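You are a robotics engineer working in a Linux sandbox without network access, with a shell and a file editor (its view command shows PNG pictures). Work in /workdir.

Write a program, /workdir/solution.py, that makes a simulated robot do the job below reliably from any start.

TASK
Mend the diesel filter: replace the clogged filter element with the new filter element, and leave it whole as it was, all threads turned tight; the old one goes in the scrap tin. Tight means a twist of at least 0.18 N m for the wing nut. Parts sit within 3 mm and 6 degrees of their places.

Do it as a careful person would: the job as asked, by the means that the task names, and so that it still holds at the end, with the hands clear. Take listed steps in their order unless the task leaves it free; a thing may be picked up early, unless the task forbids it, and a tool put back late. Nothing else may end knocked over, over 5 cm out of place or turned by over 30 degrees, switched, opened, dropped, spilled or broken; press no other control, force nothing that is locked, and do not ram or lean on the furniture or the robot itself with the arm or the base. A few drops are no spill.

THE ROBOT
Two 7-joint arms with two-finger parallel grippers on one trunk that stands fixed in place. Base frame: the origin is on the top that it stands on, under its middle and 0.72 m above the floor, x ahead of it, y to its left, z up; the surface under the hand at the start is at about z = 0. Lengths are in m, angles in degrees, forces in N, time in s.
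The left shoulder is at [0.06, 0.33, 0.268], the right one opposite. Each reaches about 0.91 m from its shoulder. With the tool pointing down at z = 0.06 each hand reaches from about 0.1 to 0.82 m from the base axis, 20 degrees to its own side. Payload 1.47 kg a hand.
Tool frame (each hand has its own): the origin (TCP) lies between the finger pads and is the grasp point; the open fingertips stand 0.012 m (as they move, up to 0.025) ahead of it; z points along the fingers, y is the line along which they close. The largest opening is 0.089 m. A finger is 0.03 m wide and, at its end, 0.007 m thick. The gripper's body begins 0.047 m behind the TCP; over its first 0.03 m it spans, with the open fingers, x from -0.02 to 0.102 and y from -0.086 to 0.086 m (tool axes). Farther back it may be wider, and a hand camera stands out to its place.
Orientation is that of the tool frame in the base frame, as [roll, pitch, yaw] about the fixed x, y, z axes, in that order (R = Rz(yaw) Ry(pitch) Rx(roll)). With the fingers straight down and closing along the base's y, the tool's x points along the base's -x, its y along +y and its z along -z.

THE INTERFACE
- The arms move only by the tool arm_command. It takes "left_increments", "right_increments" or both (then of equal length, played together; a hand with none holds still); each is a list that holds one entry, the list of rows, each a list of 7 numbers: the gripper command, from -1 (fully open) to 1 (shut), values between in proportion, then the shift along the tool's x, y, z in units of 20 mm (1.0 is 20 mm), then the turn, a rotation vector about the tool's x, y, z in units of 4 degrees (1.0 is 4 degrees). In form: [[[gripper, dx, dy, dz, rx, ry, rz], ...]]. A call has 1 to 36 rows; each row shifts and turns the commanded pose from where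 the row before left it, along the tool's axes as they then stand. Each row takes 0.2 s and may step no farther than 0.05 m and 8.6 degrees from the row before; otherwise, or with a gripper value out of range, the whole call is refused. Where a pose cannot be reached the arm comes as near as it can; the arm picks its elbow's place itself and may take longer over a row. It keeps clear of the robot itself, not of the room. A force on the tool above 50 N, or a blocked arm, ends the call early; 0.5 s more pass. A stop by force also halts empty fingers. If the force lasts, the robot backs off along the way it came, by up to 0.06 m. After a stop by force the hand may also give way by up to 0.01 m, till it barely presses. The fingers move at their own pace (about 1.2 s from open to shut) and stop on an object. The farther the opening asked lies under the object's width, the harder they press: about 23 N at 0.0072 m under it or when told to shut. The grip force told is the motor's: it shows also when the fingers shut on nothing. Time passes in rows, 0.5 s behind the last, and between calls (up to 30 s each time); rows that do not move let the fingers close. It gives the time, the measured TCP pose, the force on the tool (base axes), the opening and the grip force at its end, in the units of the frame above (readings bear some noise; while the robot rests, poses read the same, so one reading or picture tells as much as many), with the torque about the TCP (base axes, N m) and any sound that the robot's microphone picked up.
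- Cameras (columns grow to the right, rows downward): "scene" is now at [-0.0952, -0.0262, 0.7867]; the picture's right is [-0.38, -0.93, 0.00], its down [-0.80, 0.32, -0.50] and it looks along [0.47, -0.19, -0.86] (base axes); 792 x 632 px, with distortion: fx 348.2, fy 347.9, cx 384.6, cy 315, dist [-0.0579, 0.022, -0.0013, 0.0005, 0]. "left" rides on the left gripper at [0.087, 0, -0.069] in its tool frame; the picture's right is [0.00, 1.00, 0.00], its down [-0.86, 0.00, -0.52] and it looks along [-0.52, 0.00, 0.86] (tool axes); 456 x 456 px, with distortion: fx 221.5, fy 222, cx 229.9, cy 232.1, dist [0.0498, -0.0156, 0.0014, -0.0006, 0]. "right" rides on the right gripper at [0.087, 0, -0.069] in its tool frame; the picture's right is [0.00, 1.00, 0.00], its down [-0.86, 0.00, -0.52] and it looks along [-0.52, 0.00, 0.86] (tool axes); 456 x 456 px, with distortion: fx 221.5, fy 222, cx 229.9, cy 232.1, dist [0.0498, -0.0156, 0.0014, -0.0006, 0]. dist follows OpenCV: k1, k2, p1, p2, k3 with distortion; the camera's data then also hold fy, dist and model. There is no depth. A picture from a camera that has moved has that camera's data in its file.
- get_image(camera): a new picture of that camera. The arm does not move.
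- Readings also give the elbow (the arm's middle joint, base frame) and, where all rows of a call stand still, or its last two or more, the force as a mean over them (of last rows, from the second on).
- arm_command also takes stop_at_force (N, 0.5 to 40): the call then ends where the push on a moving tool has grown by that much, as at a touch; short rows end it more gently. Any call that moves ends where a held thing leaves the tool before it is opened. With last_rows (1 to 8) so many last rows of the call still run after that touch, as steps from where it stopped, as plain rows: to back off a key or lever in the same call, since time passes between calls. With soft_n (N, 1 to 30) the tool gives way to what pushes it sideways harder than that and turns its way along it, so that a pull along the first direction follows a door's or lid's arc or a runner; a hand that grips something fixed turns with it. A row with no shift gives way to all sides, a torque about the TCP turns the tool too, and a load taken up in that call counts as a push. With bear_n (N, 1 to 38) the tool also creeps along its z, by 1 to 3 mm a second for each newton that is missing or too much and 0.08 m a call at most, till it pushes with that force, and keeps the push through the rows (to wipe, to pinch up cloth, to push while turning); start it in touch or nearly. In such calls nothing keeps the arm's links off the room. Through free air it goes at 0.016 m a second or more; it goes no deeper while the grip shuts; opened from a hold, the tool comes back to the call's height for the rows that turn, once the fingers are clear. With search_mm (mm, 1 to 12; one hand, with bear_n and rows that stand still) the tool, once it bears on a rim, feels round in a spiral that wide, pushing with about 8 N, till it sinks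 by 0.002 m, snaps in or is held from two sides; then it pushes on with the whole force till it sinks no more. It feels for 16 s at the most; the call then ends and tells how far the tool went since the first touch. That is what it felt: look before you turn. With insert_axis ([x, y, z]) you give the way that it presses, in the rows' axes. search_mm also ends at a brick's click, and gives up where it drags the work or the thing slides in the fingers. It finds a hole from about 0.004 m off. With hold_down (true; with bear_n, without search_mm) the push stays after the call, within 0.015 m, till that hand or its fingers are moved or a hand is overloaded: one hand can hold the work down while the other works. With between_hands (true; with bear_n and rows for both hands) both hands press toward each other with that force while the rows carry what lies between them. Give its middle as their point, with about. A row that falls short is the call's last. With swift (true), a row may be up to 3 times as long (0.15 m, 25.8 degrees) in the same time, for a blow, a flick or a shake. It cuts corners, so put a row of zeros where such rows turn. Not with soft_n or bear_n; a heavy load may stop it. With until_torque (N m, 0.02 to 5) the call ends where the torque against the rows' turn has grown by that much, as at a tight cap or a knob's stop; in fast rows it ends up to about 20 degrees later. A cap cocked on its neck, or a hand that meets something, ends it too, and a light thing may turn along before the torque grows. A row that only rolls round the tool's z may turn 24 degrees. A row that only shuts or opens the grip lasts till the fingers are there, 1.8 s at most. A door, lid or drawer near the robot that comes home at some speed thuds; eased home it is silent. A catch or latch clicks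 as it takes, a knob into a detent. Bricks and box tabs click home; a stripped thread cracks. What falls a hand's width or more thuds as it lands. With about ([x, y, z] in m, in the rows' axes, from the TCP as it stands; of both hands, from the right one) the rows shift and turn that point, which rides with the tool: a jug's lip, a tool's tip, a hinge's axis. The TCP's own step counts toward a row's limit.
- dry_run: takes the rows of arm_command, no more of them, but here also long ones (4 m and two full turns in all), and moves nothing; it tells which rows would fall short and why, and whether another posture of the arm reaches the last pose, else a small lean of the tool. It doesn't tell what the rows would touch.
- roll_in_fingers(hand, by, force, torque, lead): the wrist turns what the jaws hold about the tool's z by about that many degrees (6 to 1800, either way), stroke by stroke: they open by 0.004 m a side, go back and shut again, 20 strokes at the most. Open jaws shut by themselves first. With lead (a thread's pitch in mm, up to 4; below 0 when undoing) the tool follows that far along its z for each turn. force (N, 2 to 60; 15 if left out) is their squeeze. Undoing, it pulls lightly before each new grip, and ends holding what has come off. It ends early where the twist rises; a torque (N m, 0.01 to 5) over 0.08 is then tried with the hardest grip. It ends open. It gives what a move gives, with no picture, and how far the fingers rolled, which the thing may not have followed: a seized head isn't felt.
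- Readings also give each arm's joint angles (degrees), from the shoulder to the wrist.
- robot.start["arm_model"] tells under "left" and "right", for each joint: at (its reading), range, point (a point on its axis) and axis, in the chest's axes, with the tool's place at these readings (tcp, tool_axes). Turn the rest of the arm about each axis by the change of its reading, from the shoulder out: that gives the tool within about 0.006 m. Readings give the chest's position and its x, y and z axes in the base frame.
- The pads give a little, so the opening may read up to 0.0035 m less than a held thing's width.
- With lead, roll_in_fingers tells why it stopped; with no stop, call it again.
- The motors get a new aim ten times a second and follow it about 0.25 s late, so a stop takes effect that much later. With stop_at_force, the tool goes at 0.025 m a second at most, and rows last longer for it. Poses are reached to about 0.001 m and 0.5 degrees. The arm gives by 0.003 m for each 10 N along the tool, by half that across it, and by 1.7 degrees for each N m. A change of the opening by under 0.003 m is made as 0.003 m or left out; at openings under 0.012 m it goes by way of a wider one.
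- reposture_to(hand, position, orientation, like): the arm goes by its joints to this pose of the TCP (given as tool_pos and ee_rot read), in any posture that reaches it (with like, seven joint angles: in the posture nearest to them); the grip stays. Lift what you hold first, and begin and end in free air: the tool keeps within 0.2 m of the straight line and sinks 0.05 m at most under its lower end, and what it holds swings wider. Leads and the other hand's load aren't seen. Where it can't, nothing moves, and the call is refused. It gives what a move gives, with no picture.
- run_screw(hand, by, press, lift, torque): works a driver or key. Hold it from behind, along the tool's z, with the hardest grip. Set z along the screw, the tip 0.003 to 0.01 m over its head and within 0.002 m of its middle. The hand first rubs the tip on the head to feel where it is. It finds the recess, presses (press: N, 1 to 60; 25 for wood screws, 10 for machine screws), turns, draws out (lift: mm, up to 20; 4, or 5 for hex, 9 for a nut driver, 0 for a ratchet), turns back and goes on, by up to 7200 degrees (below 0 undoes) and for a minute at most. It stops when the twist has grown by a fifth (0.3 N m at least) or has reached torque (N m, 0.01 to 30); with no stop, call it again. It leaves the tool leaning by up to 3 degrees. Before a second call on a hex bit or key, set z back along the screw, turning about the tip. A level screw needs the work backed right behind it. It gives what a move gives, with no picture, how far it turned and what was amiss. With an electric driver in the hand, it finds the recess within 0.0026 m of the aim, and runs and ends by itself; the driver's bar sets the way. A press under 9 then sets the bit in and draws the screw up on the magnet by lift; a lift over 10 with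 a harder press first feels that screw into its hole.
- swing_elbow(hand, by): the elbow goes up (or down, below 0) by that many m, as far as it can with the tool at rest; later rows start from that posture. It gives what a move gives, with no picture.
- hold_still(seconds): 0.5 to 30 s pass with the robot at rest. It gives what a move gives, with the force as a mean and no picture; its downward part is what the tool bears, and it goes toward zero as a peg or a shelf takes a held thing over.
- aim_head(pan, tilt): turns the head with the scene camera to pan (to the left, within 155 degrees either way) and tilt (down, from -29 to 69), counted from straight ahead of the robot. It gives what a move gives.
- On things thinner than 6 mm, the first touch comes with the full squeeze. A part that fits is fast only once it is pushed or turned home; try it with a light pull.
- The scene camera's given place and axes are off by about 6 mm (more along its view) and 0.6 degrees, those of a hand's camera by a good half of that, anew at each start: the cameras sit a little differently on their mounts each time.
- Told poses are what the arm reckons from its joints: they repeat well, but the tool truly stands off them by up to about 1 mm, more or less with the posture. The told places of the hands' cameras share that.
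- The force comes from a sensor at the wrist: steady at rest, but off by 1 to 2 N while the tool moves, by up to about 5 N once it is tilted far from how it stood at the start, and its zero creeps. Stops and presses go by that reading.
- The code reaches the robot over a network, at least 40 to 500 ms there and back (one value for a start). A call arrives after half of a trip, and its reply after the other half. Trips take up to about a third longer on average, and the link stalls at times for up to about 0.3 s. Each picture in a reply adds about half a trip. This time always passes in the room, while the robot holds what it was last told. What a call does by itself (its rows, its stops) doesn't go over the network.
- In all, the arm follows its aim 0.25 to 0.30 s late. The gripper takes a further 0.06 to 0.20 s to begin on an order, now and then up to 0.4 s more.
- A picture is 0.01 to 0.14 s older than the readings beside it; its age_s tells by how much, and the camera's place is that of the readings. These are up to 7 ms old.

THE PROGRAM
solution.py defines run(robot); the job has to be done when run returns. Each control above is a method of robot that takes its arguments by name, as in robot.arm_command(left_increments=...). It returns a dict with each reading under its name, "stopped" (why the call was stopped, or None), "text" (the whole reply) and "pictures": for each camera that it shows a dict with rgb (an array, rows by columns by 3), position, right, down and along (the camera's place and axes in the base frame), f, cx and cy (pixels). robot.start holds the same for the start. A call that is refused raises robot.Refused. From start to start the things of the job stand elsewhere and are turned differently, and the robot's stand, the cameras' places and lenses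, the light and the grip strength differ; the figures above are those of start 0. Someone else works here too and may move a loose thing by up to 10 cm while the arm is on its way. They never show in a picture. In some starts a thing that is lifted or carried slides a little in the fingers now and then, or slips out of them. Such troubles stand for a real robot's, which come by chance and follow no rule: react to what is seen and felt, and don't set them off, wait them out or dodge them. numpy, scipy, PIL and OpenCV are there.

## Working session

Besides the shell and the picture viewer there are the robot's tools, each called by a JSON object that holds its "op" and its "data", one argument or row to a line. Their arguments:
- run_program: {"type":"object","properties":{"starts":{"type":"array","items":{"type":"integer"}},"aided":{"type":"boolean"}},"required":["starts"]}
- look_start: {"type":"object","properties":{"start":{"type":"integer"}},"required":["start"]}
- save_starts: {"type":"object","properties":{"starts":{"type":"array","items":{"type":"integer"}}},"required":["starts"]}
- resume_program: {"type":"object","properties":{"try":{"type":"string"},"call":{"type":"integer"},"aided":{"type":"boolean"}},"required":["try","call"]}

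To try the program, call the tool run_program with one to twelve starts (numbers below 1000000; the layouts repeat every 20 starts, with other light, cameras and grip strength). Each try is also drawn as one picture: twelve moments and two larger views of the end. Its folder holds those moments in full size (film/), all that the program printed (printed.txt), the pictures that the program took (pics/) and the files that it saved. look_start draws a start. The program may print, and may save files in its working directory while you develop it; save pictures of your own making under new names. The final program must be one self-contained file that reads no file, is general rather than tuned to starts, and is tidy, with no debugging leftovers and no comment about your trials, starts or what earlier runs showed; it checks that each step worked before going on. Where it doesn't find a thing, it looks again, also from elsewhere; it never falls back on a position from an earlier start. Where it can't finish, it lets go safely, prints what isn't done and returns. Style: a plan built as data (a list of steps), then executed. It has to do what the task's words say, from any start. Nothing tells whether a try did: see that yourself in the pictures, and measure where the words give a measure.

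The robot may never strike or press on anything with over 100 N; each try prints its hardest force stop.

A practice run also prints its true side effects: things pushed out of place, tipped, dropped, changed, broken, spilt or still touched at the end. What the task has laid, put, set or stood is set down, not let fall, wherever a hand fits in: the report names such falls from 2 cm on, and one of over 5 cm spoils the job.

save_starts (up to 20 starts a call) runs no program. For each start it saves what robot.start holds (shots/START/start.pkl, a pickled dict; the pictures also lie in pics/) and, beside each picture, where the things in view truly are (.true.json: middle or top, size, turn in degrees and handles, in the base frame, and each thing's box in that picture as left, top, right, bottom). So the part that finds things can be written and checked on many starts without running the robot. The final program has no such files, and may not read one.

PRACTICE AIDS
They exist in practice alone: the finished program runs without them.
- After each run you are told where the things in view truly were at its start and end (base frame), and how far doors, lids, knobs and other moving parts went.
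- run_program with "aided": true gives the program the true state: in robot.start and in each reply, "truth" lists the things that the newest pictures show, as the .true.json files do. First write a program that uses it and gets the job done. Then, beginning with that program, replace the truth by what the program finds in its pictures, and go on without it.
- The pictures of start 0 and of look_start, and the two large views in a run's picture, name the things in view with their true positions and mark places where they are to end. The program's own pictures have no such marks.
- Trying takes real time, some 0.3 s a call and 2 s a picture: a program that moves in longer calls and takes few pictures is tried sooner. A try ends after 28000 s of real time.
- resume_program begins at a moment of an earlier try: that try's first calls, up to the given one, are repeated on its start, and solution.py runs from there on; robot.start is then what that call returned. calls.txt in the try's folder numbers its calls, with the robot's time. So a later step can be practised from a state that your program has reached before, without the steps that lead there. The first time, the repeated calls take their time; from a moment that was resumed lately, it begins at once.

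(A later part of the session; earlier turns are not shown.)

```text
truly, at the end (base frame, m): new filter element middle [0.388, 0.084, 0.041], turned -60.0 degrees; pressure plate middle [0.458, 0.029, 0.007], turned -151.0 degrees; filter cover middle [0.255, 0.141, 0.049], turned 80.0 degrees; copper washer middle [0.244, 0.015, 0.024], turned 58.0 degrees; wing nut middle [0.284, -0.051, 0.023], turned 51.0 degrees; clogged filter element middle [0.466, 0.109, 0.033], turned -58.0 degrees; scrap tin middle [0.196, -0.126, 0.033], turned 148.0 degrees; lorry joint cross middle [0.28, -0.486, 0.094], turned -90.0 degrees; dust ring middle [0.321, -0.339, 0.033], turned -90.0 degrees; dust ring middle [0.263, -0.339, 0.033], turned -90.0 degrees; rubber seal middle [0.321, -0.259, 0.033], turned -90.0 degrees; rubber seal middle [0.263, -0.259, 0.033], turned -90.0 degrees; dust ring middle [0.379, -0.339, 0.033], turned -90.0 degrees; rubber seal middle [0.379, -0.259, 0.033], turned -90.0 degrees; dust ring middle [0.205, -0.339, 0.033], turned -90.0 degrees; rubber seal middle [0.205, -0.259, 0.033], turned -90.0 degrees
truly, parts that move: ball stud turns from 0 (shut) to 22 (open) degrees: -0 at the start, -0 to -0 on the way, -0 at the end
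houlder); short by 0.005 m and 8.0 degrees) [ 0.2448 -0.066   0.2058] 0.004
  [189] TEXT heard: thud [ 0.2452 -0.0661  0.2058] 0.0888
[194] DROP nut tilted 80 aim [-0.091 -0.075] lies [-0.016 -0.092  0.023] tilt 119 yaw 50.0 [0.008, 0.037]
   tight nut -0.004315621922021038
  [226] TEXT heard: thud [ 0.3057 -0.159   0.1937] 0.0888
[230] DROP washer rest 0 aim [ 0.005 -0.2  ] lies [ 0.004 -0.2    0.018] tilt 0 yaw -90.0 [0.015, 0.02]
  [246] TEXT heard: thud [0.3929 0.0061 0.1936] 0.0883
[251] DROP washer moving 0 aim [ 0.077 -0.062] lies [ 0.059 -0.097  0.018] tilt 0 yaw -90.0 [0.015, 0.02]
   tight washer 0.0002484656347987186
  [272] TEXT right hand out of reach, approached as far as the arm can: row 11 (row 11: the arm would meet the robot's body; short by 0.011 m and 7.0 degrees) [ 0.2436 -0.0093  0.1991] 0.0296
  [275] TEXT heard: thud [ 0.2439 -0.0093  0.1992] 0.0883
[280] DROP washer tilted 82 aim [-0.079 -0.042] lies [-0.055 -0.026  0.024] tilt 151 yaw 59.0 [0.012, 0.036]
   tight washer 0.0017364502457423395
  [334] TEXT heard: thud [ 0.3281 -0.187   0.2522] 0.0888
[339] DROP cover moving 0 aim [ 0.024 -0.19 ] lies [ 0.018 -0.144  0.05 ] tilt 0 yaw -90.0 [0.015, 0.084]
  [359] TEXT heard: thud [0.2057 0.1062 0.2519] 0.0883
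[364] DROP cover tilted 52 aim [-0.095  0.066] lies [-0.045  0.1    0.049] tilt 28 yaw 81.0 [-0.003, 0.101]
  [403] TEXT heard: thud [0.1823 0.1033 0.197 ] 0.0883
[407] DROP plate rest 0 aim [-0.119  0.063] lies [-0.119  0.062  0.022] tilt 0 yaw -91.0 [0.015, 0.029]
  [424] TEXT heard: thud [0.4617 0.0688 0.1963] 0.0888
[429] DROP plate moving 0 aim [0.115 0.034] lies [0.095 0.035 0.022] tilt 0 yaw -92.0 [0.015, 0.029]
  [453] TEXT heard: thud [0.3983 0.0371 0.1996] 0.0883
[458] DROP plate tilted 77 aim [ 0.098 -0.003] lies [ 0.158 -0.012  0.007] tilt 0 yaw -151.0 [0.0, 0.014]
  [518] TEXT heard: thud [0.4196 0.1119 0.2423] 0.0888
[523] DROP old moving 0 aim [0.099 0.06 ] lies [0.165 0.068 0.033] tilt 104 yaw -55.0 [-0.005, 0.071]
  [560] TEXT heard: thud [ 0.398  -0.0404  0.2427] 0.0888
[564] DROP new moving 0 aim [ 0.098 -0.095] lies [ 0.109 -0.18   0.05 ] tilt 0 yaw 166.0 [0.015, 0.085]
  [583] TEXT right hand out of reach, approached as far as the arm can: row 23 (row 23: the arm would meet the robot's body; short by 0.009 m and 7.0 degrees) [0.386  0.0879 0.243 ] 0.0499
  [585] TEXT heard: thud [0.386  0.0877 0.243 ] 0.0888
[590] DROP new tilted 47 aim [0.083 0.068] lies [0.088 0.043 0.041] tilt 90 yaw -60.0 [0.005, 0.077]

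start 48: the program crashed; ended at 302 s after 172 calls; force stops 0; side effects: none; picture: runs/013_start48/film.png
truly, at the start (base frame, m): new filter element middle [0.439, -0.023, 0.05], turned 93.0 degrees; filter cover middle [0.35, 0.091, 0.106], turned -90.0 degrees; copper washer middle [0.35, 0.091, 0.143], turned -90.0 degrees; wing nut middle [0.35, 0.091, 0.157], turned -90.0 degrees; scrap tin middle [0.29, -0.084, 0.033], turned -90.0 degrees; rubber seal middle [0.371, -0.209, 0.033], turned -90.0 degrees; rubber seal middle [0.429, -0.209, 0.033], turned -90.0 degrees; rubber seal middle [0.313, -0.209, 0.033], turned -90.0 degrees; rubber seal middle [0.255, -0.209, 0.033], turned -90.0 degrees; filter board middle [0.35, 0.016, 0.008], turned -90.0 degrees; dust ring middle [0.371, -0.289, 0.033], turned -90.0 degrees; dust ring middle [0.429, -0.289, 0.033], turned -90.0 degrees; filter body middle [0.35, 0.091, 0.084], turned -90.0 degrees; dust ring middle [0.313, -0.289, 0.033], turned -90.0 degrees; dust ring middle [0.255, -0.289, 0.033], turned -90.0 degrees; lorry joint cross middle [0.33, -0.436, 0.094], turned -90.0 degrees
truly, at the end (base frame, m): new filter element middle [0.45, -0.018, 0.05], turned 89.0 degrees; filter cover middle [0.346, 0.091, 0.106], turned -90.0 degrees; copper washer middle [0.347, 0.091, 0.143], turned -90.0 degrees; wing nut middle [0.415, -0.056, 0.027], turned 180.0 degrees; scrap tin middle [0.29, -0.084, 0.033], turned -90.0 degrees; filter body middle [0.346, 0.091, 0.084], turned -90.0 degrees; filter board middle [0.35, 0.016, 0.008], turned -90.0 degrees; thick short bolt middle [0.502, 0.319, 0.011], turned 67.0 degrees; rubber seal middle [0.371, -0.209, 0.033], turned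 -90.0 degrees; rubber seal middle [0.313, -0.209, 0.033], turned -90.0 degrees; rubber seal middle [0.429, -0.209, 0.033], turned -90.0 degrees; rubber seal middle [0.255, -0.209, 0.033], turned -90.0 degrees; small nut middle [0.526, 0.337, 0.007], turned -30.0 degrees; small nut middle [0.542, 0.326, 0.007], turned -50.0 degrees; thin short bolt middle [0.528, 0.355, 0.009], turned 105.0 degrees; flat washer middle [0.553, 0.343, 0.005], turned -90.0 degrees
 0.0939 0.1972] {'name': 'copper washer', 'centre': [0.346, 0.092, 0.143], 'size': [0.03, 0.029, 0.005], 'yaw': -90.0, 'tilt': 0, 'foot_top_z': [0.14, 0.145]}
[235] LIES {'name': 'copper washer', 'centre': [0.346, 0.092, 0.143], 'size': [0.03, 0.029, 0.005], 'yaw': -90.0, 'tilt': 0, 'foot_top_z': [0.14, 0.145]} body [0.346 0.091 0.084]
[272] MOVED copper washer [0.346, 0.09, 0.143] -90.0 0 -> [0.346, 0.091, 0.239] -90.0 0 hand [0.3465 0.0903 0.252 ]
[272] inhand cover lifted [  0.2   1.2 146. ] was [ 0.7  0.9 49.7] tilt 0 w 0.0295 F [0.3 0.7 0.2]
[272] LOST cover lifted [0.3465 0.0903 0.252 ] {'name': 'filter cover', 'centre': [0.346, 0.091, 0.106], 'size': [0.08, 0.08, 0.069], 'yaw': -90.0, 'tilt': 0, 'foot_top_z': [0.071, 0.14]}
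[276] MOVED copper washer [0.346, 0.091, 0.239] -90.0 0 -> [0.346, 0.091, 0.246] -90.0 0 hand [0.3464 0.0909 0.2595]
[278] MOVED copper washer [0.346, 0.091, 0.246] -90.0 0 -> [0.425, 0.011, 0.287] -90.0 0 hand [0.4263 0.0103 0.3003]
[278] LIES {'name': 'filter cover', 'centre': [0.346, 0.091, 0.106], 'size': [0.08, 0.08, 0.069], 'yaw': -90.0, 'tilt': 0, 'foot_top_z': [0.071, 0.14]} body [0.346 0.091 0.084]
[282] MOVED copper washer [0.425, 0.011, 0.287] -90.0 0 -> [0.356, 0.091, 0.243] -90.0 0 hand [0.3564 0.0906 0.2562]
[285] MOVED copper washer [0.356, 0.091, 0.243] -90.0 0 -> [0.347, 0.082, 0.243] -180.0 0 hand [0.3464 0.0811 0.2558]
[289] MOVED copper washer [0.347, 0.082, 0.243] -180.0 0 -> [0.338, 0.09, 0.242] 90.0 0 hand [0.3369 0.0905 0.2556]
[293] MOVED copper washer [0.338, 0.09, 0.242] 90.0 0 -> [0.347, 0.09, 0.186] 90.0 1 hand [0.3469 0.0912 0.2002]
[300] MOVED copper washer [0.347, 0.09, 0.186] 90.0 1 -> [0.346, 0.091, 0.207] -90.0 0 hand [0.346  0.0909 0.2199]
Traceback (most recent call last):
  File "solution.py", line 259, in run
    if n != 'nut': h.move(at(xy('body'), 0.22), 0, 0); snap('look'); pick(n, 0)
                                                                     ~~~~^^^^^^
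  File "solution.py", line 158, in pick
    if 20 < T(n)['tilt'] and not (n in ('new','old','washer') and T(n)['tilt'] > 160): print('TILTED', T(n)); raise Stop()
            ~^^^
  File "solution.py", line 113, in T
    def T(n): return truth[NAMES[n]]
                     ~~~~~^^^^^^^^^^
KeyError: 'pressure plate'

start 49: the program ran to its end; ended at 606 s after 368 calls; force stops 0; side effects: df clogged was dropped, not set down; df plate was dropped, not set down; df cover was dropped, not set down; df element was dropped, not set down; picture: runs/013_start49/film.png
truly, at the start (base frame, m): new filter element middle [0.429, -0.078, 0.05], turned 70.0 degrees; filter cover middle [0.35, 0.041, 0.106], turned -90.0 degrees; copper washer middle [0.35, 0.041, 0.143], turned -90.0 degrees; wing nut middle [0.35, 0.041, 0.157], turned -90.0 degrees; scrap tin middle [0.274, -0.152, 0.033], turned 96.0 degrees; filter body middle [0.35, 0.041, 0.084], turned -90.0 degrees; rubber seal middle [0.371, -0.259, 0.033], turned -90.0 degrees; rubber seal middle [0.313, -0.259, 0.033], turned -90.0 degrees; rubber seal middle [0.429, -0.259, 0.033], turned -90.0 degrees; rubber seal middle [0.255, -0.259, 0.033], turned -90.0 degrees; filter board middle [0.35, -0.034, 0.008], turned -90.0 degrees; dust ring middle [0.371, -0.339, 0.033], turned -90.0 degrees; thick short bolt middle [0.502, 0.269, 0.011], turned 67.0 degrees; dust ring middle [0.313, -0.339, 0.033], turned -90.0 degrees; dust ring middle [0.429, -0.339, 0.033], turned -90.0 degrees; dust ring middle [0.255, -0.339, 0.033], turned -90.0 degrees
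truly, at the end (base frame, m): new filter element middle [0.075, 0.219, 0.026], turned 116.0 degrees; pressure plate middle [0.449, -0.147, 0.022], turned 126.0 degrees; filter cover middle [0.523, 0.085, 0.042], turned -137.0 degrees; copper washer middle [0.366, -0.132, 0.018], turned -88.0 degrees; wing nut middle [0.29, 0.046, 0.03], turned 179.0 degrees; clogged filter element middle [0.419, 0.115, 0.04], turned 176.0 degrees; scrap tin middle [0.274, -0.153, 0.033], turned 96.0 degrees; lorry joint cross middle [0.33, -0.486, 0.094], turned -90.0 degrees; dust ring middle [0.371, -0.339, 0.033], turned -90.0 degrees; dust ring middle [0.313, -0.339, 0.033], turned -90.0 degrees; rubber seal middle [0.371, -0.259, 0.033], turned -90.0 degrees; rubber seal middle [0.313, -0.259, 0.033], turned -90.0 degrees; dust ring middle [0.429, -0.339, 0.033], turned -90.0 degrees; rubber seal middle [0.429, -0.259, 0.033], turned -90.0 degrees; dust ring middle [0.255, -0.339, 0.033], turned -90.0 degrees; rubber seal middle [0.255, -0.259, 0.033], turned -90.0 degrees
truly, parts that move: ball stud turns from 0 (shut) to 22 (open) degrees: -0 at the start, -0 to -0 on the way, -0 at the end
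7] 0.0889
[336] DROP cover tilted 51 aim [0.096 0.042] lies [0.169 0.042 0.042] tilt 13 yaw -134.0 [-0.004, 0.089]
  [380] TEXT heard: thud [ 0.4107 -0.1599  0.1976] 0.0889
[384] DROP plate rest 0 aim [ 0.059 -0.201] lies [ 0.059 -0.201  0.022] tilt 0 yaw -90.0 [0.015, 0.029]
[414] DROP plate moving 0 aim [-0.011 -0.107] lies [ 0.01  -0.135  0.025] tilt 7 yaw -70.0 [0.014, 0.035]
   tight plate -0.001499999999999977
[432] MOVED copper washer [0.366, -0.127, 0.018] -89.0 0 -> [0.366, -0.132, 0.018] -88.0 0 hand [ 0.3615 -0.0956  0.0479]
[435] inhand plate lifted [-0.1 -0.1 28.7] was [ 0.5 -0.4 25.9] tilt 0 w 0.0186 F [-0.2 -0.4 -0.7]
  [442] TEXT right hand out of reach, approached as far as the arm can: row 25 (row 25: joint 1, 6 at its end (1 is at the shoulder); short by 0.003 m and 7.0 degrees) [ 0.463  -0.1448  0.2006] 0.0186
  [445] TEXT heard: thud [ 0.4634 -0.1453  0.2006] 0.0889
[451] DROP plate tilted 81 aim [ 0.115 -0.186] lies [ 0.099 -0.188  0.022] tilt 0 yaw 126.0 [0.015, 0.029]
[520] MOVED filter cover [0.519, 0.083, 0.042] -134.0 13 -> [0.523, 0.085, 0.042] -137.0 12 hand [0.4328 0.0585 0.2995]
[520] DROP old moving 0 aim [0.081 0.018] lies [0.069 0.074 0.04 ] tilt 90 yaw 176.0 [0.003, 0.077]
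  [523] TEXT right hand out of reach, approached as far as the arm can: row 3 (row 3: joint 1 at its end (1 is at the shoulder); short by 0.01 m and 0.0 degrees) [0.431  0.1089 0.2184] 0.0889
  [561] TEXT heard: thud [ 0.2115 -0.0341  0.2422] 0.0889
[566] DROP new moving 0 aim [-0.1   -0.083] lies [-0.275  0.178  0.026] tilt 90 yaw 116.0 [-0.009, 0.061]
  [571] TEXT right hand out of reach, approached as far as the arm can: row 8 (row 8: the arm would meet the other arm; short by 0.006 m and 0.0 degrees) [0.1057 0.1859 0.1912] 0.0889
  [573] TEXT right hand out of reach, approached as far as the arm can: row 3 (row 3: the arm would meet the other arm; short by 0.003 m and 7.0 degrees) [0.0998 0.1893 0.189 ] 0.0889
  [575] TEXT right hand out of reach, approached as far as the arm can: row 1 (row 1: the arm would meet the other arm; short by 0.002 m and 8.0 degrees) [0.0997 0.1893 0.1891] 0.0889
  [576] TEXT right hand out of reach, approached as far as the arm can: row 1 (row 1: the arm would meet the other arm; short by 0.0 m and 8.0 degrees) [0.0997 0.1893 0.1891] 0.0889
  [577] TEXT right hand out of reach, approached as far as the arm can: row 1 (row 1: the arm would meet the other arm; short by 0.02 m and 0.0 degrees) [0.0997 0.1893 0.1891] 0.0889

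start 51: the program crashed; ended at 325 s after 221 calls; force stops 0; side effects: none; picture: runs/013_start51/film.png
truly, at the start (base frame, m): new filter element middle [0.392, -0.115, 0.05], turned -61.0 degrees; filter cover middle [0.3, 0.041, 0.106], turned -90.0 degrees; copper washer middle [0.3, 0.041, 0.143], turned -90.0 degrees; wing nut middle [0.3, 0.041, 0.157], turned -90.0 degrees; scrap tin middle [0.24, -0.134, 0.033], turned -90.0 degrees; rubber seal middle [0.379, -0.259, 0.033], turned -90.0 degrees; rubber seal middle [0.321, -0.259, 0.033], turned -90.0 degrees; rubber seal middle [0.263, -0.259, 0.033], turned -90.0 degrees; filter board middle [0.3, -0.034, 0.008], turned -90.0 degrees; dust ring middle [0.379, -0.339, 0.033], turned -90.0 degrees; rubber seal middle [0.205, -0.259, 0.033], turned -90.0 degrees; dust ring middle [0.321, -0.339, 0.033], turned -90.0 degrees; filter body middle [0.3, 0.041, 0.084], turned -90.0 degrees; dust ring middle [0.263, -0.339, 0.033], turned -90.0 degrees; dust ring middle [0.205, -0.339, 0.033], turned -90.0 degrees; thick short bolt middle [0.452, 0.269, 0.011], turned 67.0 degrees
truly, at the end (base frame, m): new filter element middle [0.392, -0.115, 0.05], turned -61.0 degrees; filter cover middle [0.3, 0.041, 0.106], turned -90.0 degrees; copper washer middle [0.276, 0.058, 0.127], turned -174.0 degrees; wing nut middle [0.447, 0.069, 0.019], turned 1.0 degrees; scrap tin middle [0.24, -0.134, 0.033], turned -90.0 degrees; filter body middle [0.3, 0.041, 0.084], turned -90.0 degrees; filter board middle [0.3, -0.034, 0.008], turned -90.0 degrees; thick short bolt middle [0.452, 0.269, 0.011], turned 67.0 degrees; rubber seal middle [0.321, -0.259, 0.033], turned -90.0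 degrees; rubber seal middle [0.263, -0.259, 0.033], turned -90.0 degrees; rubber seal middle [0.379, -0.259, 0.033], turned -90.0 degrees; rubber seal middle [0.205, -0.259, 0.033], turned -90.0 degrees; small nut middle [0.476, 0.287, 0.007], turned -30.0 degrees; small nut middle [0.492, 0.276, 0.007], turned -50.0 degrees; thin short bolt middle [0.478, 0.305, 0.009], turned 105.0 degrees; flat washer middle [0.503, 0.293, 0.005], turned -90.0 degrees
truly, parts that move: ball stud turns from 0 (shut) to 22 (open) degrees: -0 at the start, -0 to -0 on the way, -0 at the end
 1: joint 3, 5 at its end (1 is at the shoulder); short by 0.004 m and 2.0 degrees) [0.2735 0.0283 0.2809] 0.0405
[306] inhand cover grip [ -3.2   3.2 177.5] was [ -3.2   3.2 177.5] tilt 0 w 0.0 F [ 0.3 -0.3 -0.5]
[306] LOST cover grip [0.2734 0.0283 0.2811] {'name': 'filter cover', 'centre': [0.3, 0.041, 0.106], 'size': [0.08, 0.08, 0.069], 'yaw': -90.0, 'tilt': 0, 'foot_top_z': [0.071, 0.14]}
  [307] TEXT right hand out of reach, approached as far as the arm can: row 1 (row 1: joint 3, 5 at its end (1 is at the shoulder); short by 0.011 m and 2.0 degrees) [0.2721 0.0277 0.2699] 0.0
  [310] TEXT right hand out of reach, approached as far as the arm can: row 1 (row 1: joint 3, 5 at its end (1 is at the shoulder); short by 0.007 m and 7.0 degrees) [0.2719 0.0265 0.2698] 0.0
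[310] LIES {'name': 'filter cover', 'centre': [0.3, 0.041, 0.106], 'size': [0.08, 0.08, 0.069], 'yaw': -90.0, 'tilt': 0, 'foot_top_z': [0.071, 0.14]} body [0.3   0.041 0.084]
  [313] TEXT right hand out of reach, approached as far as the arm can: row 1 (row 1: joint 3, 5 at its end (1 is at the shoulder); short by 0.002 m and 7.0 degrees) [0.2723 0.0267 0.2705] 0.0
  [314] TEXT right hand out of reach, approached as far as the arm can: row 1 (row 1: joint 3, 5 at its end (1 is at the shoulder); short by 0.005 m and 8.0 degrees) [0.2722 0.0267 0.2705] 0.0
  [315] TEXT right hand out of reach, approached as far as the arm can: row 1 (row 1: joint 3, 5 at its end (1 is at the shoulder); short by 0.004 m and 4.0 degrees) [0.2717 0.0268 0.2691] 0.0
  [323] TEXT right hand out of reach, approached as far as the arm can: row 5 (row 5: joint 3, 5 at its end (1 is at the shoulder); short by 0.002 m and 5.0 degrees) [0.299  0.0402 0.2485] 0.0
Traceback (most recent call last):
  File "solution.py", line 259, in run
    if n != 'nut': h.move(at(xy('body'), 0.22), 0, 0); snap('look'); pick(n, 0)
                                                                     ~~~~^^^^^^
  File "solution.py", line 158, in pick
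    if 20 < T(n)['tilt'] and not (n in ('new','old','washer') and T(n)['tilt'] > 160): print('TILTED', T(n)); raise Stop()
            ~^^^
  File "solution.py", line 113, in T
    def T(n): return truth[NAMES[n]]
                     ~~~~~^^^^^^^^^^
KeyError: 'pressure plate'

start 52: the program crashed; ended at 297 s after 221 calls; force stops 0; side effects: none; picture: runs/013_start52/film.png
truly, at the start (base frame, m): new filter element middle [0.392, -0.116, 0.05], turned 139.0 degrees; filter cover middle [0.3, 0.091, 0.106], turned -90.0 degrees; copper washer middle [0.3, 0.091, 0.143], turned -90.0 degrees; wing nut middle [0.3, 0.091, 0.157], turned -90.0 degrees; scrap tin middle [0.24, -0.084, 0.033], turned -90.0 degrees; filter body middle [0.3, 0.091, 0.084], turned -90.0 degrees; filter board middle [0.3, 0.016, 0.008], turned -90.0 degrees; thick short bolt middle [0.452, 0.319, 0.011], turned 67.0 degrees; rubber seal middle [0.379, -0.209, 0.033], turned -90.0 degrees; small nut middle [0.476, 0.337, 0.007], turned -30.0 degrees; small nut middle [0.492, 0.326, 0.007], turned -50.0 degrees; rubber seal middle [0.321, -0.209, 0.033], turned -90.0 degrees; thin short bolt middle [0.478, 0.355, 0.009], turned 105.0 degrees; big nut middle [0.469, 0.371, 0.009], turned -70.0 degrees; flat washer middle [0.503, 0.343, 0.005], turned -90.0 degrees; rubber seal middle [0.263, -0.209, 0.033], turned -90.0 degrees
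truly, at the end (base frame, m): new filter element middle [0.395, -0.118, 0.05], turned 144.0 degrees; filter cover middle [0.3, 0.091, 0.106], turned -90.0 degrees; copper washer middle [0.392, -0.047, 0.018], turned 71.0 degrees; wing nut middle [0.472, 0.053, 0.008], turned -95.0 degrees; scrap tin middle [0.24, -0.084, 0.033], turned -90.0 degrees; filter body middle [0.3, 0.091, 0.084], turned -90.0 degrees; filter board middle [0.3, 0.016, 0.008], turned -90.0 degrees; thick short bolt middle [0.452, 0.319, 0.011], turned 67.0 degrees; rubber seal middle [0.321, -0.209, 0.033], turned -90.0 degrees; rubber seal middle [0.263, -0.209, 0.033], turned -90.0 degrees; rubber seal middle [0.379, -0.209, 0.033], turned -90.0 degrees; rubber seal middle [0.205, -0.209, 0.033], turned -90.0 degrees; small nut middle [0.476, 0.337, 0.007], turned -30.0 degrees; small nut middle [0.492, 0.326, 0.007], turned -50.0 degrees; thin short bolt middle [0.478, 0.355, 0.009], turned 105.0 degrees; flat washer middle [0.503, 0.343, 0.005], turned -90.0 degrees
XT right hand out of reach, approached as far as the arm can: row 1 (row 1: joint 3, 5 at its end (1 is at the shoulder); short by 0.009 m and 2.0 degrees) [ 0.3495 -0.0342  0.2466] 0.0397
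  [278] OFF [-1.3 -3.   2.9] 1.3 [ 0.1 -0.1  0.1]
  [280] OFF [-1.3 -3.1  3. ] 1.3 [ 0.1 -0.2  0.1]
[280] inhand cover grip [   3.3 -137.7   50.1] was [   3.3 -137.7   50.1] tilt 0 w 0.0 F [ 0.1 -0.2  0.1]
[280] LOST cover grip [ 0.3482 -0.0373  0.158 ] {'name': 'filter cover', 'centre': [0.3, 0.091, 0.106], 'size': [0.08, 0.08, 0.069], 'yaw': -90.0, 'tilt': 0, 'foot_top_z': [0.071, 0.14]}
  [284] TEXT right hand out of reach, approached as far as the arm can: row 1 (row 1: joint 3, 5 at its end (1 is at the shoulder); short by 0.003 m and 4.0 degrees) [ 0.3463 -0.035   0.2638] 0.0
[284] LIES {'name': 'filter cover', 'centre': [0.3, 0.091, 0.106], 'size': [0.08, 0.08, 0.069], 'yaw': -90.0, 'tilt': 0, 'foot_top_z': [0.071, 0.14]} body [0.3   0.091 0.084]
  [287] TEXT right hand out of reach, approached as far as the arm can: row 1 (row 1: joint 3, 5 at its end (1 is at the shoulder); short by 0.007 m and 8.0 degrees) [ 0.3464 -0.0349  0.2637] 0.0
  [288] TEXT right hand out of reach, approached as far as the arm can: row 1 (row 1: joint 3, 5 at its end (1 is at the shoulder); short by 0.015 m and 7.0 degrees) [ 0.3455 -0.0332  0.2635] 0.0
  [289] TEXT right hand out of reach, approached as far as the arm can: row 2 (row 2: joint 3, 5 at its end (1 is at the shoulder); short by 0.012 m and 4.0 degrees) [0.3213 0.0175 0.2601] 0.0
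  [295] TEXT right hand out of reach, approached as far as the arm can: row 3 (row 3: joint 3, 5 at its end (1 is at the shoulder); short by 0.002 m and 5.0 degrees) [0.2985 0.0896 0.2519] 0.0
Traceback (most recent call last):
  File "solution.py", line 259, in run
    if n != 'nut': h.move(at(xy('body'), 0.22), 0, 0); snap('look'); pick(n, 0)
                                                                     ~~~~^^^^^^
  File "solution.py", line 158, in pick
    if 20 < T(n)['tilt'] and not (n in ('new','old','washer') and T(n)['tilt'] > 160): print('TILTED', T(n)); raise Stop()
            ~^^^
  File "solution.py", line 113, in T
    def T(n): return truth[NAMES[n]]
                     ~~~~~^^^^^^^^^^
KeyError: 'pressure plate'

start 53: the program ran to its end; ended at 562 s after 393 calls; force stops 0; side effects: df clogged was dropped, not set down; df plate was dropped, not set down; df cover was dropped, not set down; df element was dropped, not set down; picture: runs/013_start53/film.png
truly, at the start (base frame, m): new filter element middle [0.453, -0.019, 0.05], turned 167.0 degrees; filter cover middle [0.35, 0.091, 0.106], turned -90.0 degrees; copper washer middle [0.35, 0.091, 0.143], turned -90.0 degrees; wing nut middle [0.35, 0.091, 0.157], turned -90.0 degrees; scrap tin middle [0.255, -0.085, 0.033], turned 160.0 degrees; rubber seal middle [0.371, -0.209, 0.033], turned -90.0 degrees; rubber seal middle [0.429, -0.209, 0.033], turned -90.0 degrees; rubber seal middle [0.313, -0.209, 0.033], turned -90.0 degrees; filter board middle [0.35, 0.016, 0.008], turned -90.0 degrees; filter body middle [0.35, 0.091, 0.084], turned -90.0 degrees; rubber seal middle [0.255, -0.209, 0.033], turned -90.0 degrees; dust ring middle [0.371, -0.289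, 0.033], turned -90.0 degrees; dust ring middle [0.429, -0.289, 0.033], turned -90.0 degrees; dust ring middle [0.313, -0.289, 0.033], turned -90.0 degrees; dust ring middle [0.255, -0.289, 0.033], turned -90.0 degrees; thick short bolt middle [0.502, 0.319, 0.011], turned 67.0 degrees
truly, at the end (base frame, m): new filter element middle [0.454, 0.135, 0.05], turned 168.0 degrees; pressure plate middle [0.317, 0.0, 0.028], turned -91.0 degrees; filter cover middle [0.164, 0.065, 0.034], turned -77.0 degrees; copper washer middle [0.552, 0.114, 0.003], turned 47.0 degrees; wing nut middle [0.424, -0.048, 0.027], turned 173.0 degrees; clogged filter element middle [0.359, -0.111, 0.05], turned 98.0 degrees; scrap tin middle [0.253, -0.084, 0.033], turned 161.0 degrees; lorry joint cross middle [0.33, -0.436, 0.094], turned -90.0 degrees; dust ring middle [0.371, -0.289, 0.033], turned -90.0 degrees; dust ring middle [0.313, -0.289, 0.033], turned -90.0 degrees; rubber seal middle [0.371, -0.209, 0.033], turned -90.0 degrees; rubber seal middle [0.313, -0.209, 0.033], turned -90.0 degrees; dust ring middle [0.429, -0.289, 0.033], turned -90.0 degrees; rubber seal middle [0.429, -0.209, 0.033], turned -90.0 degrees; dust ring middle [0.255, -0.289, 0.033], turned -90.0 degrees; rubber seal middle [0.255, -0.209, 0.033], turned -90.0 degrees
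truly, parts that move: ball stud turns from 0 (shut) to 22 (open) degrees: -0 at the start, -0 to -0 on the way, -0 at the end
02, 0.05] 179.0 0 hand [ 0.4275 -0.0418  0.0718]
  [163] TEXT stopped in row 1 (right hand): the held thing left the tool; the commanded pose is now the measured one [ 0.4274 -0.0418  0.0722] 0.0323
[163] MOVED new filter element [0.46, -0.02, 0.05] 179.0 0 -> [0.463, -0.016, 0.05] 177.0 0 hand [ 0.4274 -0.0418  0.0722]
[163] inhand nut grip [ 3.3 -7.7 45. ] was [ 3.3 -7.7 45. ] tilt 0 w 0.0323 F [ 0.2 -0.2  0. ]
[166] inhand nut lifted [  5.   -6.7 178.9] was [ 3.3 -7.7 45. ] tilt 0 w 0.0323 F [ 0.4 -0.2  0.1]
[166] LOST nut lifted [ 0.4272 -0.0423  0.206 ] {'name': 'wing nut', 'centre': [0.424, -0.048, 0.027], 'size': [0.049, 0.021, 0.024], 'yaw': 173.0, 'tilt': 0, 'foot_top_z': [0.015, 0.039]}
[170] LIES {'name': 'wing nut', 'centre': [0.424, -0.048, 0.027], 'size': [0.049, 0.021, 0.024], 'yaw': 173.0, 'tilt': 0, 'foot_top_z': [0.015, 0.039]} body [0.35  0.091 0.084]
  [204] TEXT heard: thud [ 0.405  -0.1263  0.193 ] 0.0888
[207] DROP washer rest 0 aim [ 0.055 -0.217] lies [ 0.055 -0.218  0.018] tilt 0 yaw -90.0 [0.015, 0.02]
  [228] TEXT heard: thud [ 0.352  -0.1039  0.1933] 0.0888
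[233] DROP washer moving 0 aim [ 0.011 -0.198] lies [ 0.049 -0.216  0.018] tilt 0 yaw -85.0 [0.015, 0.02]
[256] DROP washer tilted 61 aim [0.097 0.023] lies [0.202 0.023 0.003] tilt 0 yaw 47.0 [0.0, 0.005]
[316] DROP cover moving 0 aim [-0.109 -0.024] lies [-0.186 -0.026  0.034] tilt 142 yaw -77.0 [-0.024, 0.092]
  [349] TEXT heard: thud [0.2424 0.124  0.1964] 0.0888
[352] DROP plate rest 0 aim [-0.107  0.035] lies [-0.107  0.033  0.022] tilt 0 yaw -90.0 [0.015, 0.029]
   tight plate -0.0009999999999999731
  [368] TEXT heard: thud [ 0.3528 -0.0563  0.1966] 0.0888
[373] DROP plate moving 0 aim [-0.017 -0.116] lies [-0.033 -0.091  0.028] tilt 17 yaw -91.0 [0.015, 0.041]
   tight plate -0.015095300089280417
  [422] TEXT heard: thud [ 0.3464 -0.1571  0.243 ] 0.0888
[426] DROP old moving 0 aim [-0.004 -0.205] lies [-0.001 -0.179  0.05 ] tilt 0 yaw -86.0 [0.015, 0.085]
  [446] TEXT heard: thud [ 0.368  -0.1162  0.2426] 0.0888
[450] DROP old tilted 47 aim [ 0.017 -0.205] lies [ 0.009 -0.202  0.05 ] tilt 0 yaw 98.0 [0.015, 0.085]
  [490] TEXT heard: thud [0.4395 0.1316 0.2427] 0.0888
[494] DROP new moving 0 aim [0.094 0.018] lies [ 0.091 -0.009  0.05 ] tilt 0 yaw 174.0 [0.015, 0.085]
  [514] TEXT heard: thud [0.4549 0.142  0.2425] 0.0888
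[519] DROP new tilted 40 aim [0.106 0.053] lies [0.104 0.044 0.05 ] tilt 0 yaw 168.0 [0.015, 0.085]
  [561] OFF [ 2.  -3.4 -0.9] 0.6 [0.8 0.2 0.1]

start 54: the program ran to its end; ended at 478 s after 305 calls; force stops 0; side effects: df plate on the floor; df clogged was dropped, not set down; df cover was dropped, not set down; picture: runs/013_start54/film.png
truly, at the start (base frame, m): new filter element middle [0.549, -0.015, 0.025], turned 95.0 degrees; filter cover middle [0.35, 0.091, 0.106], turned -90.0 degrees; copper washer middle [0.35, 0.091, 0.143], turned -90.0 degrees; wing nut middle [0.35, 0.091, 0.157], turned -90.0 degrees; scrap tin middle [0.298, -0.092, 0.033], turned -79.0 degrees; rubber seal middle [0.371, -0.209, 0.033], turned -90.0 degrees; rubber seal middle [0.429, -0.209, 0.033], turned -90.0 degrees; rubber seal middle [0.313, -0.209, 0.033], turned -90.0 degrees; rubber seal middle [0.255, -0.209, 0.033], turned -90.0 degrees; dust ring middle [0.371, -0.289, 0.033], turned -90.0 degrees; dust ring middle [0.429, -0.289, 0.033], turned -90.0 degrees; dust ring middle [0.313, -0.289, 0.033], turned -90.0 degrees; filter board middle [0.35, 0.016, 0.008], turned -90.0 degrees; dust ring middle [0.255, -0.289, 0.033], turned -90.0 degrees; filter body middle [0.35, 0.091, 0.084], turned -90.0 degrees; thick short bolt middle [0.502, 0.319, 0.011], turned 67.0 degrees
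truly, at the end (base frame, m): new filter element middle [0.576, -0.013, 0.026], turned 103.0 degrees; filter cover middle [0.495, -0.033, 0.048], turned 87.0 degrees; copper washer middle [0.296, -0.01, 0.018], turned 13.0 degrees; wing nut middle [0.603, -0.086, 0.008], turned 132.0 degrees; clogged filter element middle [0.07, -0.061, 0.025], turned 14.0 degrees; scrap tin middle [0.298, -0.092, 0.033], turned -79.0 degrees; rubber seal middle [0.429, -0.209, 0.033], turned -90.0 degrees; rubber seal middle [0.371, -0.209, 0.033], turned -90.0 degrees; rubber seal middle [0.313, -0.209, 0.033], turned -90.0 degrees; dust ring middle [0.429, -0.289, 0.033], turned -90.0 degrees; filter board middle [0.35, 0.016, 0.008], turned -90.0 degrees; dust ring middle [0.371, -0.289, 0.033], turned -90.0 degrees; rubber seal middle [0.255, -0.209, 0.033], turned -90.0 degrees; dust ring middle [0.313, -0.289, 0.033], turned -90.0 degrees; filter body middle [0.327, 0.111, 0.084], turned -88.0 degrees; pebble middle [0.654, -0.216, 0.004], turned -71.0 degrees
n: row 1 (row 1: joint 6, 7 at its end (1 is at the shoulder); short by 0.002 m and 8.0 degrees) [0.3498 0.0866 0.2612] 0.0
  [414] TEXT right hand out of reach, approached as far as the arm can: row 1 (row 1: joint 6, 7 at its end (1 is at the shoulder); short by 0.01 m and 5.0 degrees) [0.3456 0.0876 0.2609] 0.0
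  [426] TEXT right hand out of reach, approached as far as the arm can: row 11 (row 11: joint 6, 7 at its end (1 is at the shoulder); short by 0.002 m and 4.0 degrees) [0.3258 0.1105 0.2418] 0.0
  [430] TEXT right hand out of reach, approached as far as the arm can: row 1 (row 1: joint 6, 7 at its end (1 is at the shoulder); short by 0.001 m and 7.0 degrees) [0.326  0.11   0.2408] 0.0704
[440] MOVED pressure plate [0.327, 0.111, 0.112] -87.0 0 -> [0.327, 0.111, 0.244] -87.0 0 hand [0.3261 0.1095 0.2421]
  [443] TEXT heard: thud, thud [0.2252 0.0614 0.2424] 0.0884
[448] MOVED pressure plate [0.327, 0.111, 0.244] -87.0 0 -> [-1.025, -0.611, -0.713] -48.0 180 hand [0.2429 0.0691 0.2994]
[448] DROP old moving 0 aim [-0.107 -0.02 ] lies [-0.28  -0.152  0.025] tilt 90 yaw 14.0 [-0.007, 0.057]
  [451] TEXT right hand out of reach, approached as far as the arm can: row 7 (row 7: joint 6, 7 at its end (1 is at the shoulder); short by 0.014 m and 6.0 degrees) [0.164  0.0071 0.2401] 0.0884
  [461] TEXT right hand out of reach, approached as far as the arm can: row 12 (row 12: joint 6, 7 at its end (1 is at the shoulder); short by 0.031 m and 8.0 degrees) [ 0.3932 -0.0317  0.2035] 0.0884
  [463] TEXT right hand out of reach, approached as far as the arm can: row 1 (row 1: joint 6, 7 at its end (1 is at the shoulder); short by 0.016 m and 7.0 degrees) [ 0.393  -0.032   0.2027] 0.0884
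  [465] TEXT right hand out of reach, approached as far as the arm can: row 1 (row 1: joint 6, 7 at its end (1 is at the shoulder); short by 0.035 m and 1.0 degrees) [ 0.3945 -0.0323  0.2027] 0.0884
  [468] TEXT right hand out of reach, approached as far as the arm can: row 9 (row 9: joint 6 at its end (1 is at the shoulder); short by 0.017 m and 8.0 degrees) [ 0.5181 -0.0179  0.1826] 0.0884
  [471] TEXT right hand out of reach, approached as far as the arm can: row 1 (row 1: joint 6 at its end (1 is at the shoulder); short by 0.029 m and 0.0 degrees) [ 0.5185 -0.0186  0.1814] 0.0884
  [477] TEXT right hand out of reach, approached as far as the arm can: row 9 (row 9: joint 6, 7 at its end (1 is at the shoulder); short by 0.008 m and 4.0 degrees) [ 0.4549 -0.1071  0.2586] 0.0884

start 55: the program crashed; ended at 240 s after 173 calls; force stops 0; side effects: none; picture: runs/013_start55/film.png
truly, at the start (base frame, m): new filter element middle [0.388, -0.13, 0.05], turned 4.0 degrees; filter cover middle [0.3, 0.091, 0.106], turned -90.0 degrees; copper washer middle [0.3, 0.091, 0.143], turned -90.0 degrees; wing nut middle [0.3, 0.091, 0.157], turned -90.0 degrees; scrap tin middle [0.146, -0.094, 0.029], turned -104.0 degrees; rubber seal middle [0.379, -0.209, 0.033], turned -90.0 degrees; rubber seal middle [0.321, -0.209, 0.033], turned -90.0 degrees; filter board middle [0.3, 0.016, 0.008], turned -90.0 degrees; filter body middle [0.3, 0.091, 0.084], turned -90.0 degrees; rubber seal middle [0.263, -0.209, 0.033], turned -90.0 degrees; dust ring middle [0.379, -0.289, 0.033], turned -90.0 degrees; rubber seal middle [0.205, -0.209, 0.033], turned -90.0 degrees; dust ring middle [0.321, -0.289, 0.033], turned -90.0 degrees; dust ring middle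 [0.263, -0.289, 0.033], turned -90.0 degrees; dust ring middle [0.205, -0.289, 0.033], turned -90.0 degrees; pebble middle [0.604, -0.216, 0.004], turned -71.0 degrees
truly, at the end (base frame, m): new filter element middle [0.388, -0.13, 0.05], turned 4.0 degrees; filter cover middle [0.299, 0.09, 0.106], turned -90.0 degrees; copper washer middle [0.299, 0.09, 0.143], turned -78.0 degrees; wing nut middle [0.388, -0.076, 0.027], turned 1.0 degrees; scrap tin middle [0.145, -0.094, 0.029], turned -104.0 degrees; filter body middle [0.299, 0.09, 0.084], turned -90.0 degrees; filter board middle [0.3, 0.016, 0.008], turned -90.0 degrees; thick short bolt middle [0.452, 0.319, 0.011], turned 67.0 degrees; rubber seal middle [0.321, -0.209, 0.033], turned -90.0 degrees; rubber seal middle [0.263, -0.209, 0.033], turned -90.0 degrees; rubber seal middle [0.379, -0.209, 0.033], turned -90.0 degrees; rubber seal middle [0.205, -0.209, 0.033], turned -90.0 degrees; small nut middle [0.476, 0.337, 0.007], turned -30.0 degrees; small nut middle [0.492, 0.326, 0.007], turned -50.0 degrees; thin short bolt middle [0.478, 0.355, 0.009], turned 105.0 degrees; flat washer middle [0.503, 0.343, 0.005], turned -90.0 degrees
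21] LOST cover lifted [0.2987 0.0901 0.2518] {'name': 'filter cover', 'centre': [0.299, 0.09, 0.106], 'size': [0.08, 0.08, 0.069], 'yaw': -90.0, 'tilt': 0, 'foot_top_z': [0.071, 0.14]}
  [222] TEXT right hand out of reach, approached as far as the arm can: row 1 (row 1: joint 6, 7 at its end (1 is at the shoulder); short by 0.007 m and 0.0 degrees) [0.2983 0.0898 0.2543] 0.0285
  [225] TEXT right hand out of reach, approached as far as the arm can: row 1 (row 1: joint 6, 7 at its end (1 is at the shoulder); short by 0.009 m and 7.0 degrees) [0.2984 0.0878 0.2527] 0.0285
[225] LIES {'name': 'filter cover', 'centre': [0.299, 0.09, 0.106], 'size': [0.08, 0.08, 0.069], 'yaw': -90.0, 'tilt': 0, 'foot_top_z': [0.071, 0.14]} body [0.299 0.09  0.084]
  [227] TEXT right hand out of reach, approached as far as the arm can: row 1 (row 1: joint 6, 7 at its end (1 is at the shoulder); short by 0.002 m and 7.0 degrees) [0.2973 0.0871 0.2558] 0.0285
[227] MOVED copper washer [0.298, 0.087, 0.24] -89.0 1 -> [0.297, 0.086, 0.243] -89.0 1 hand [0.2973 0.0871 0.2558]
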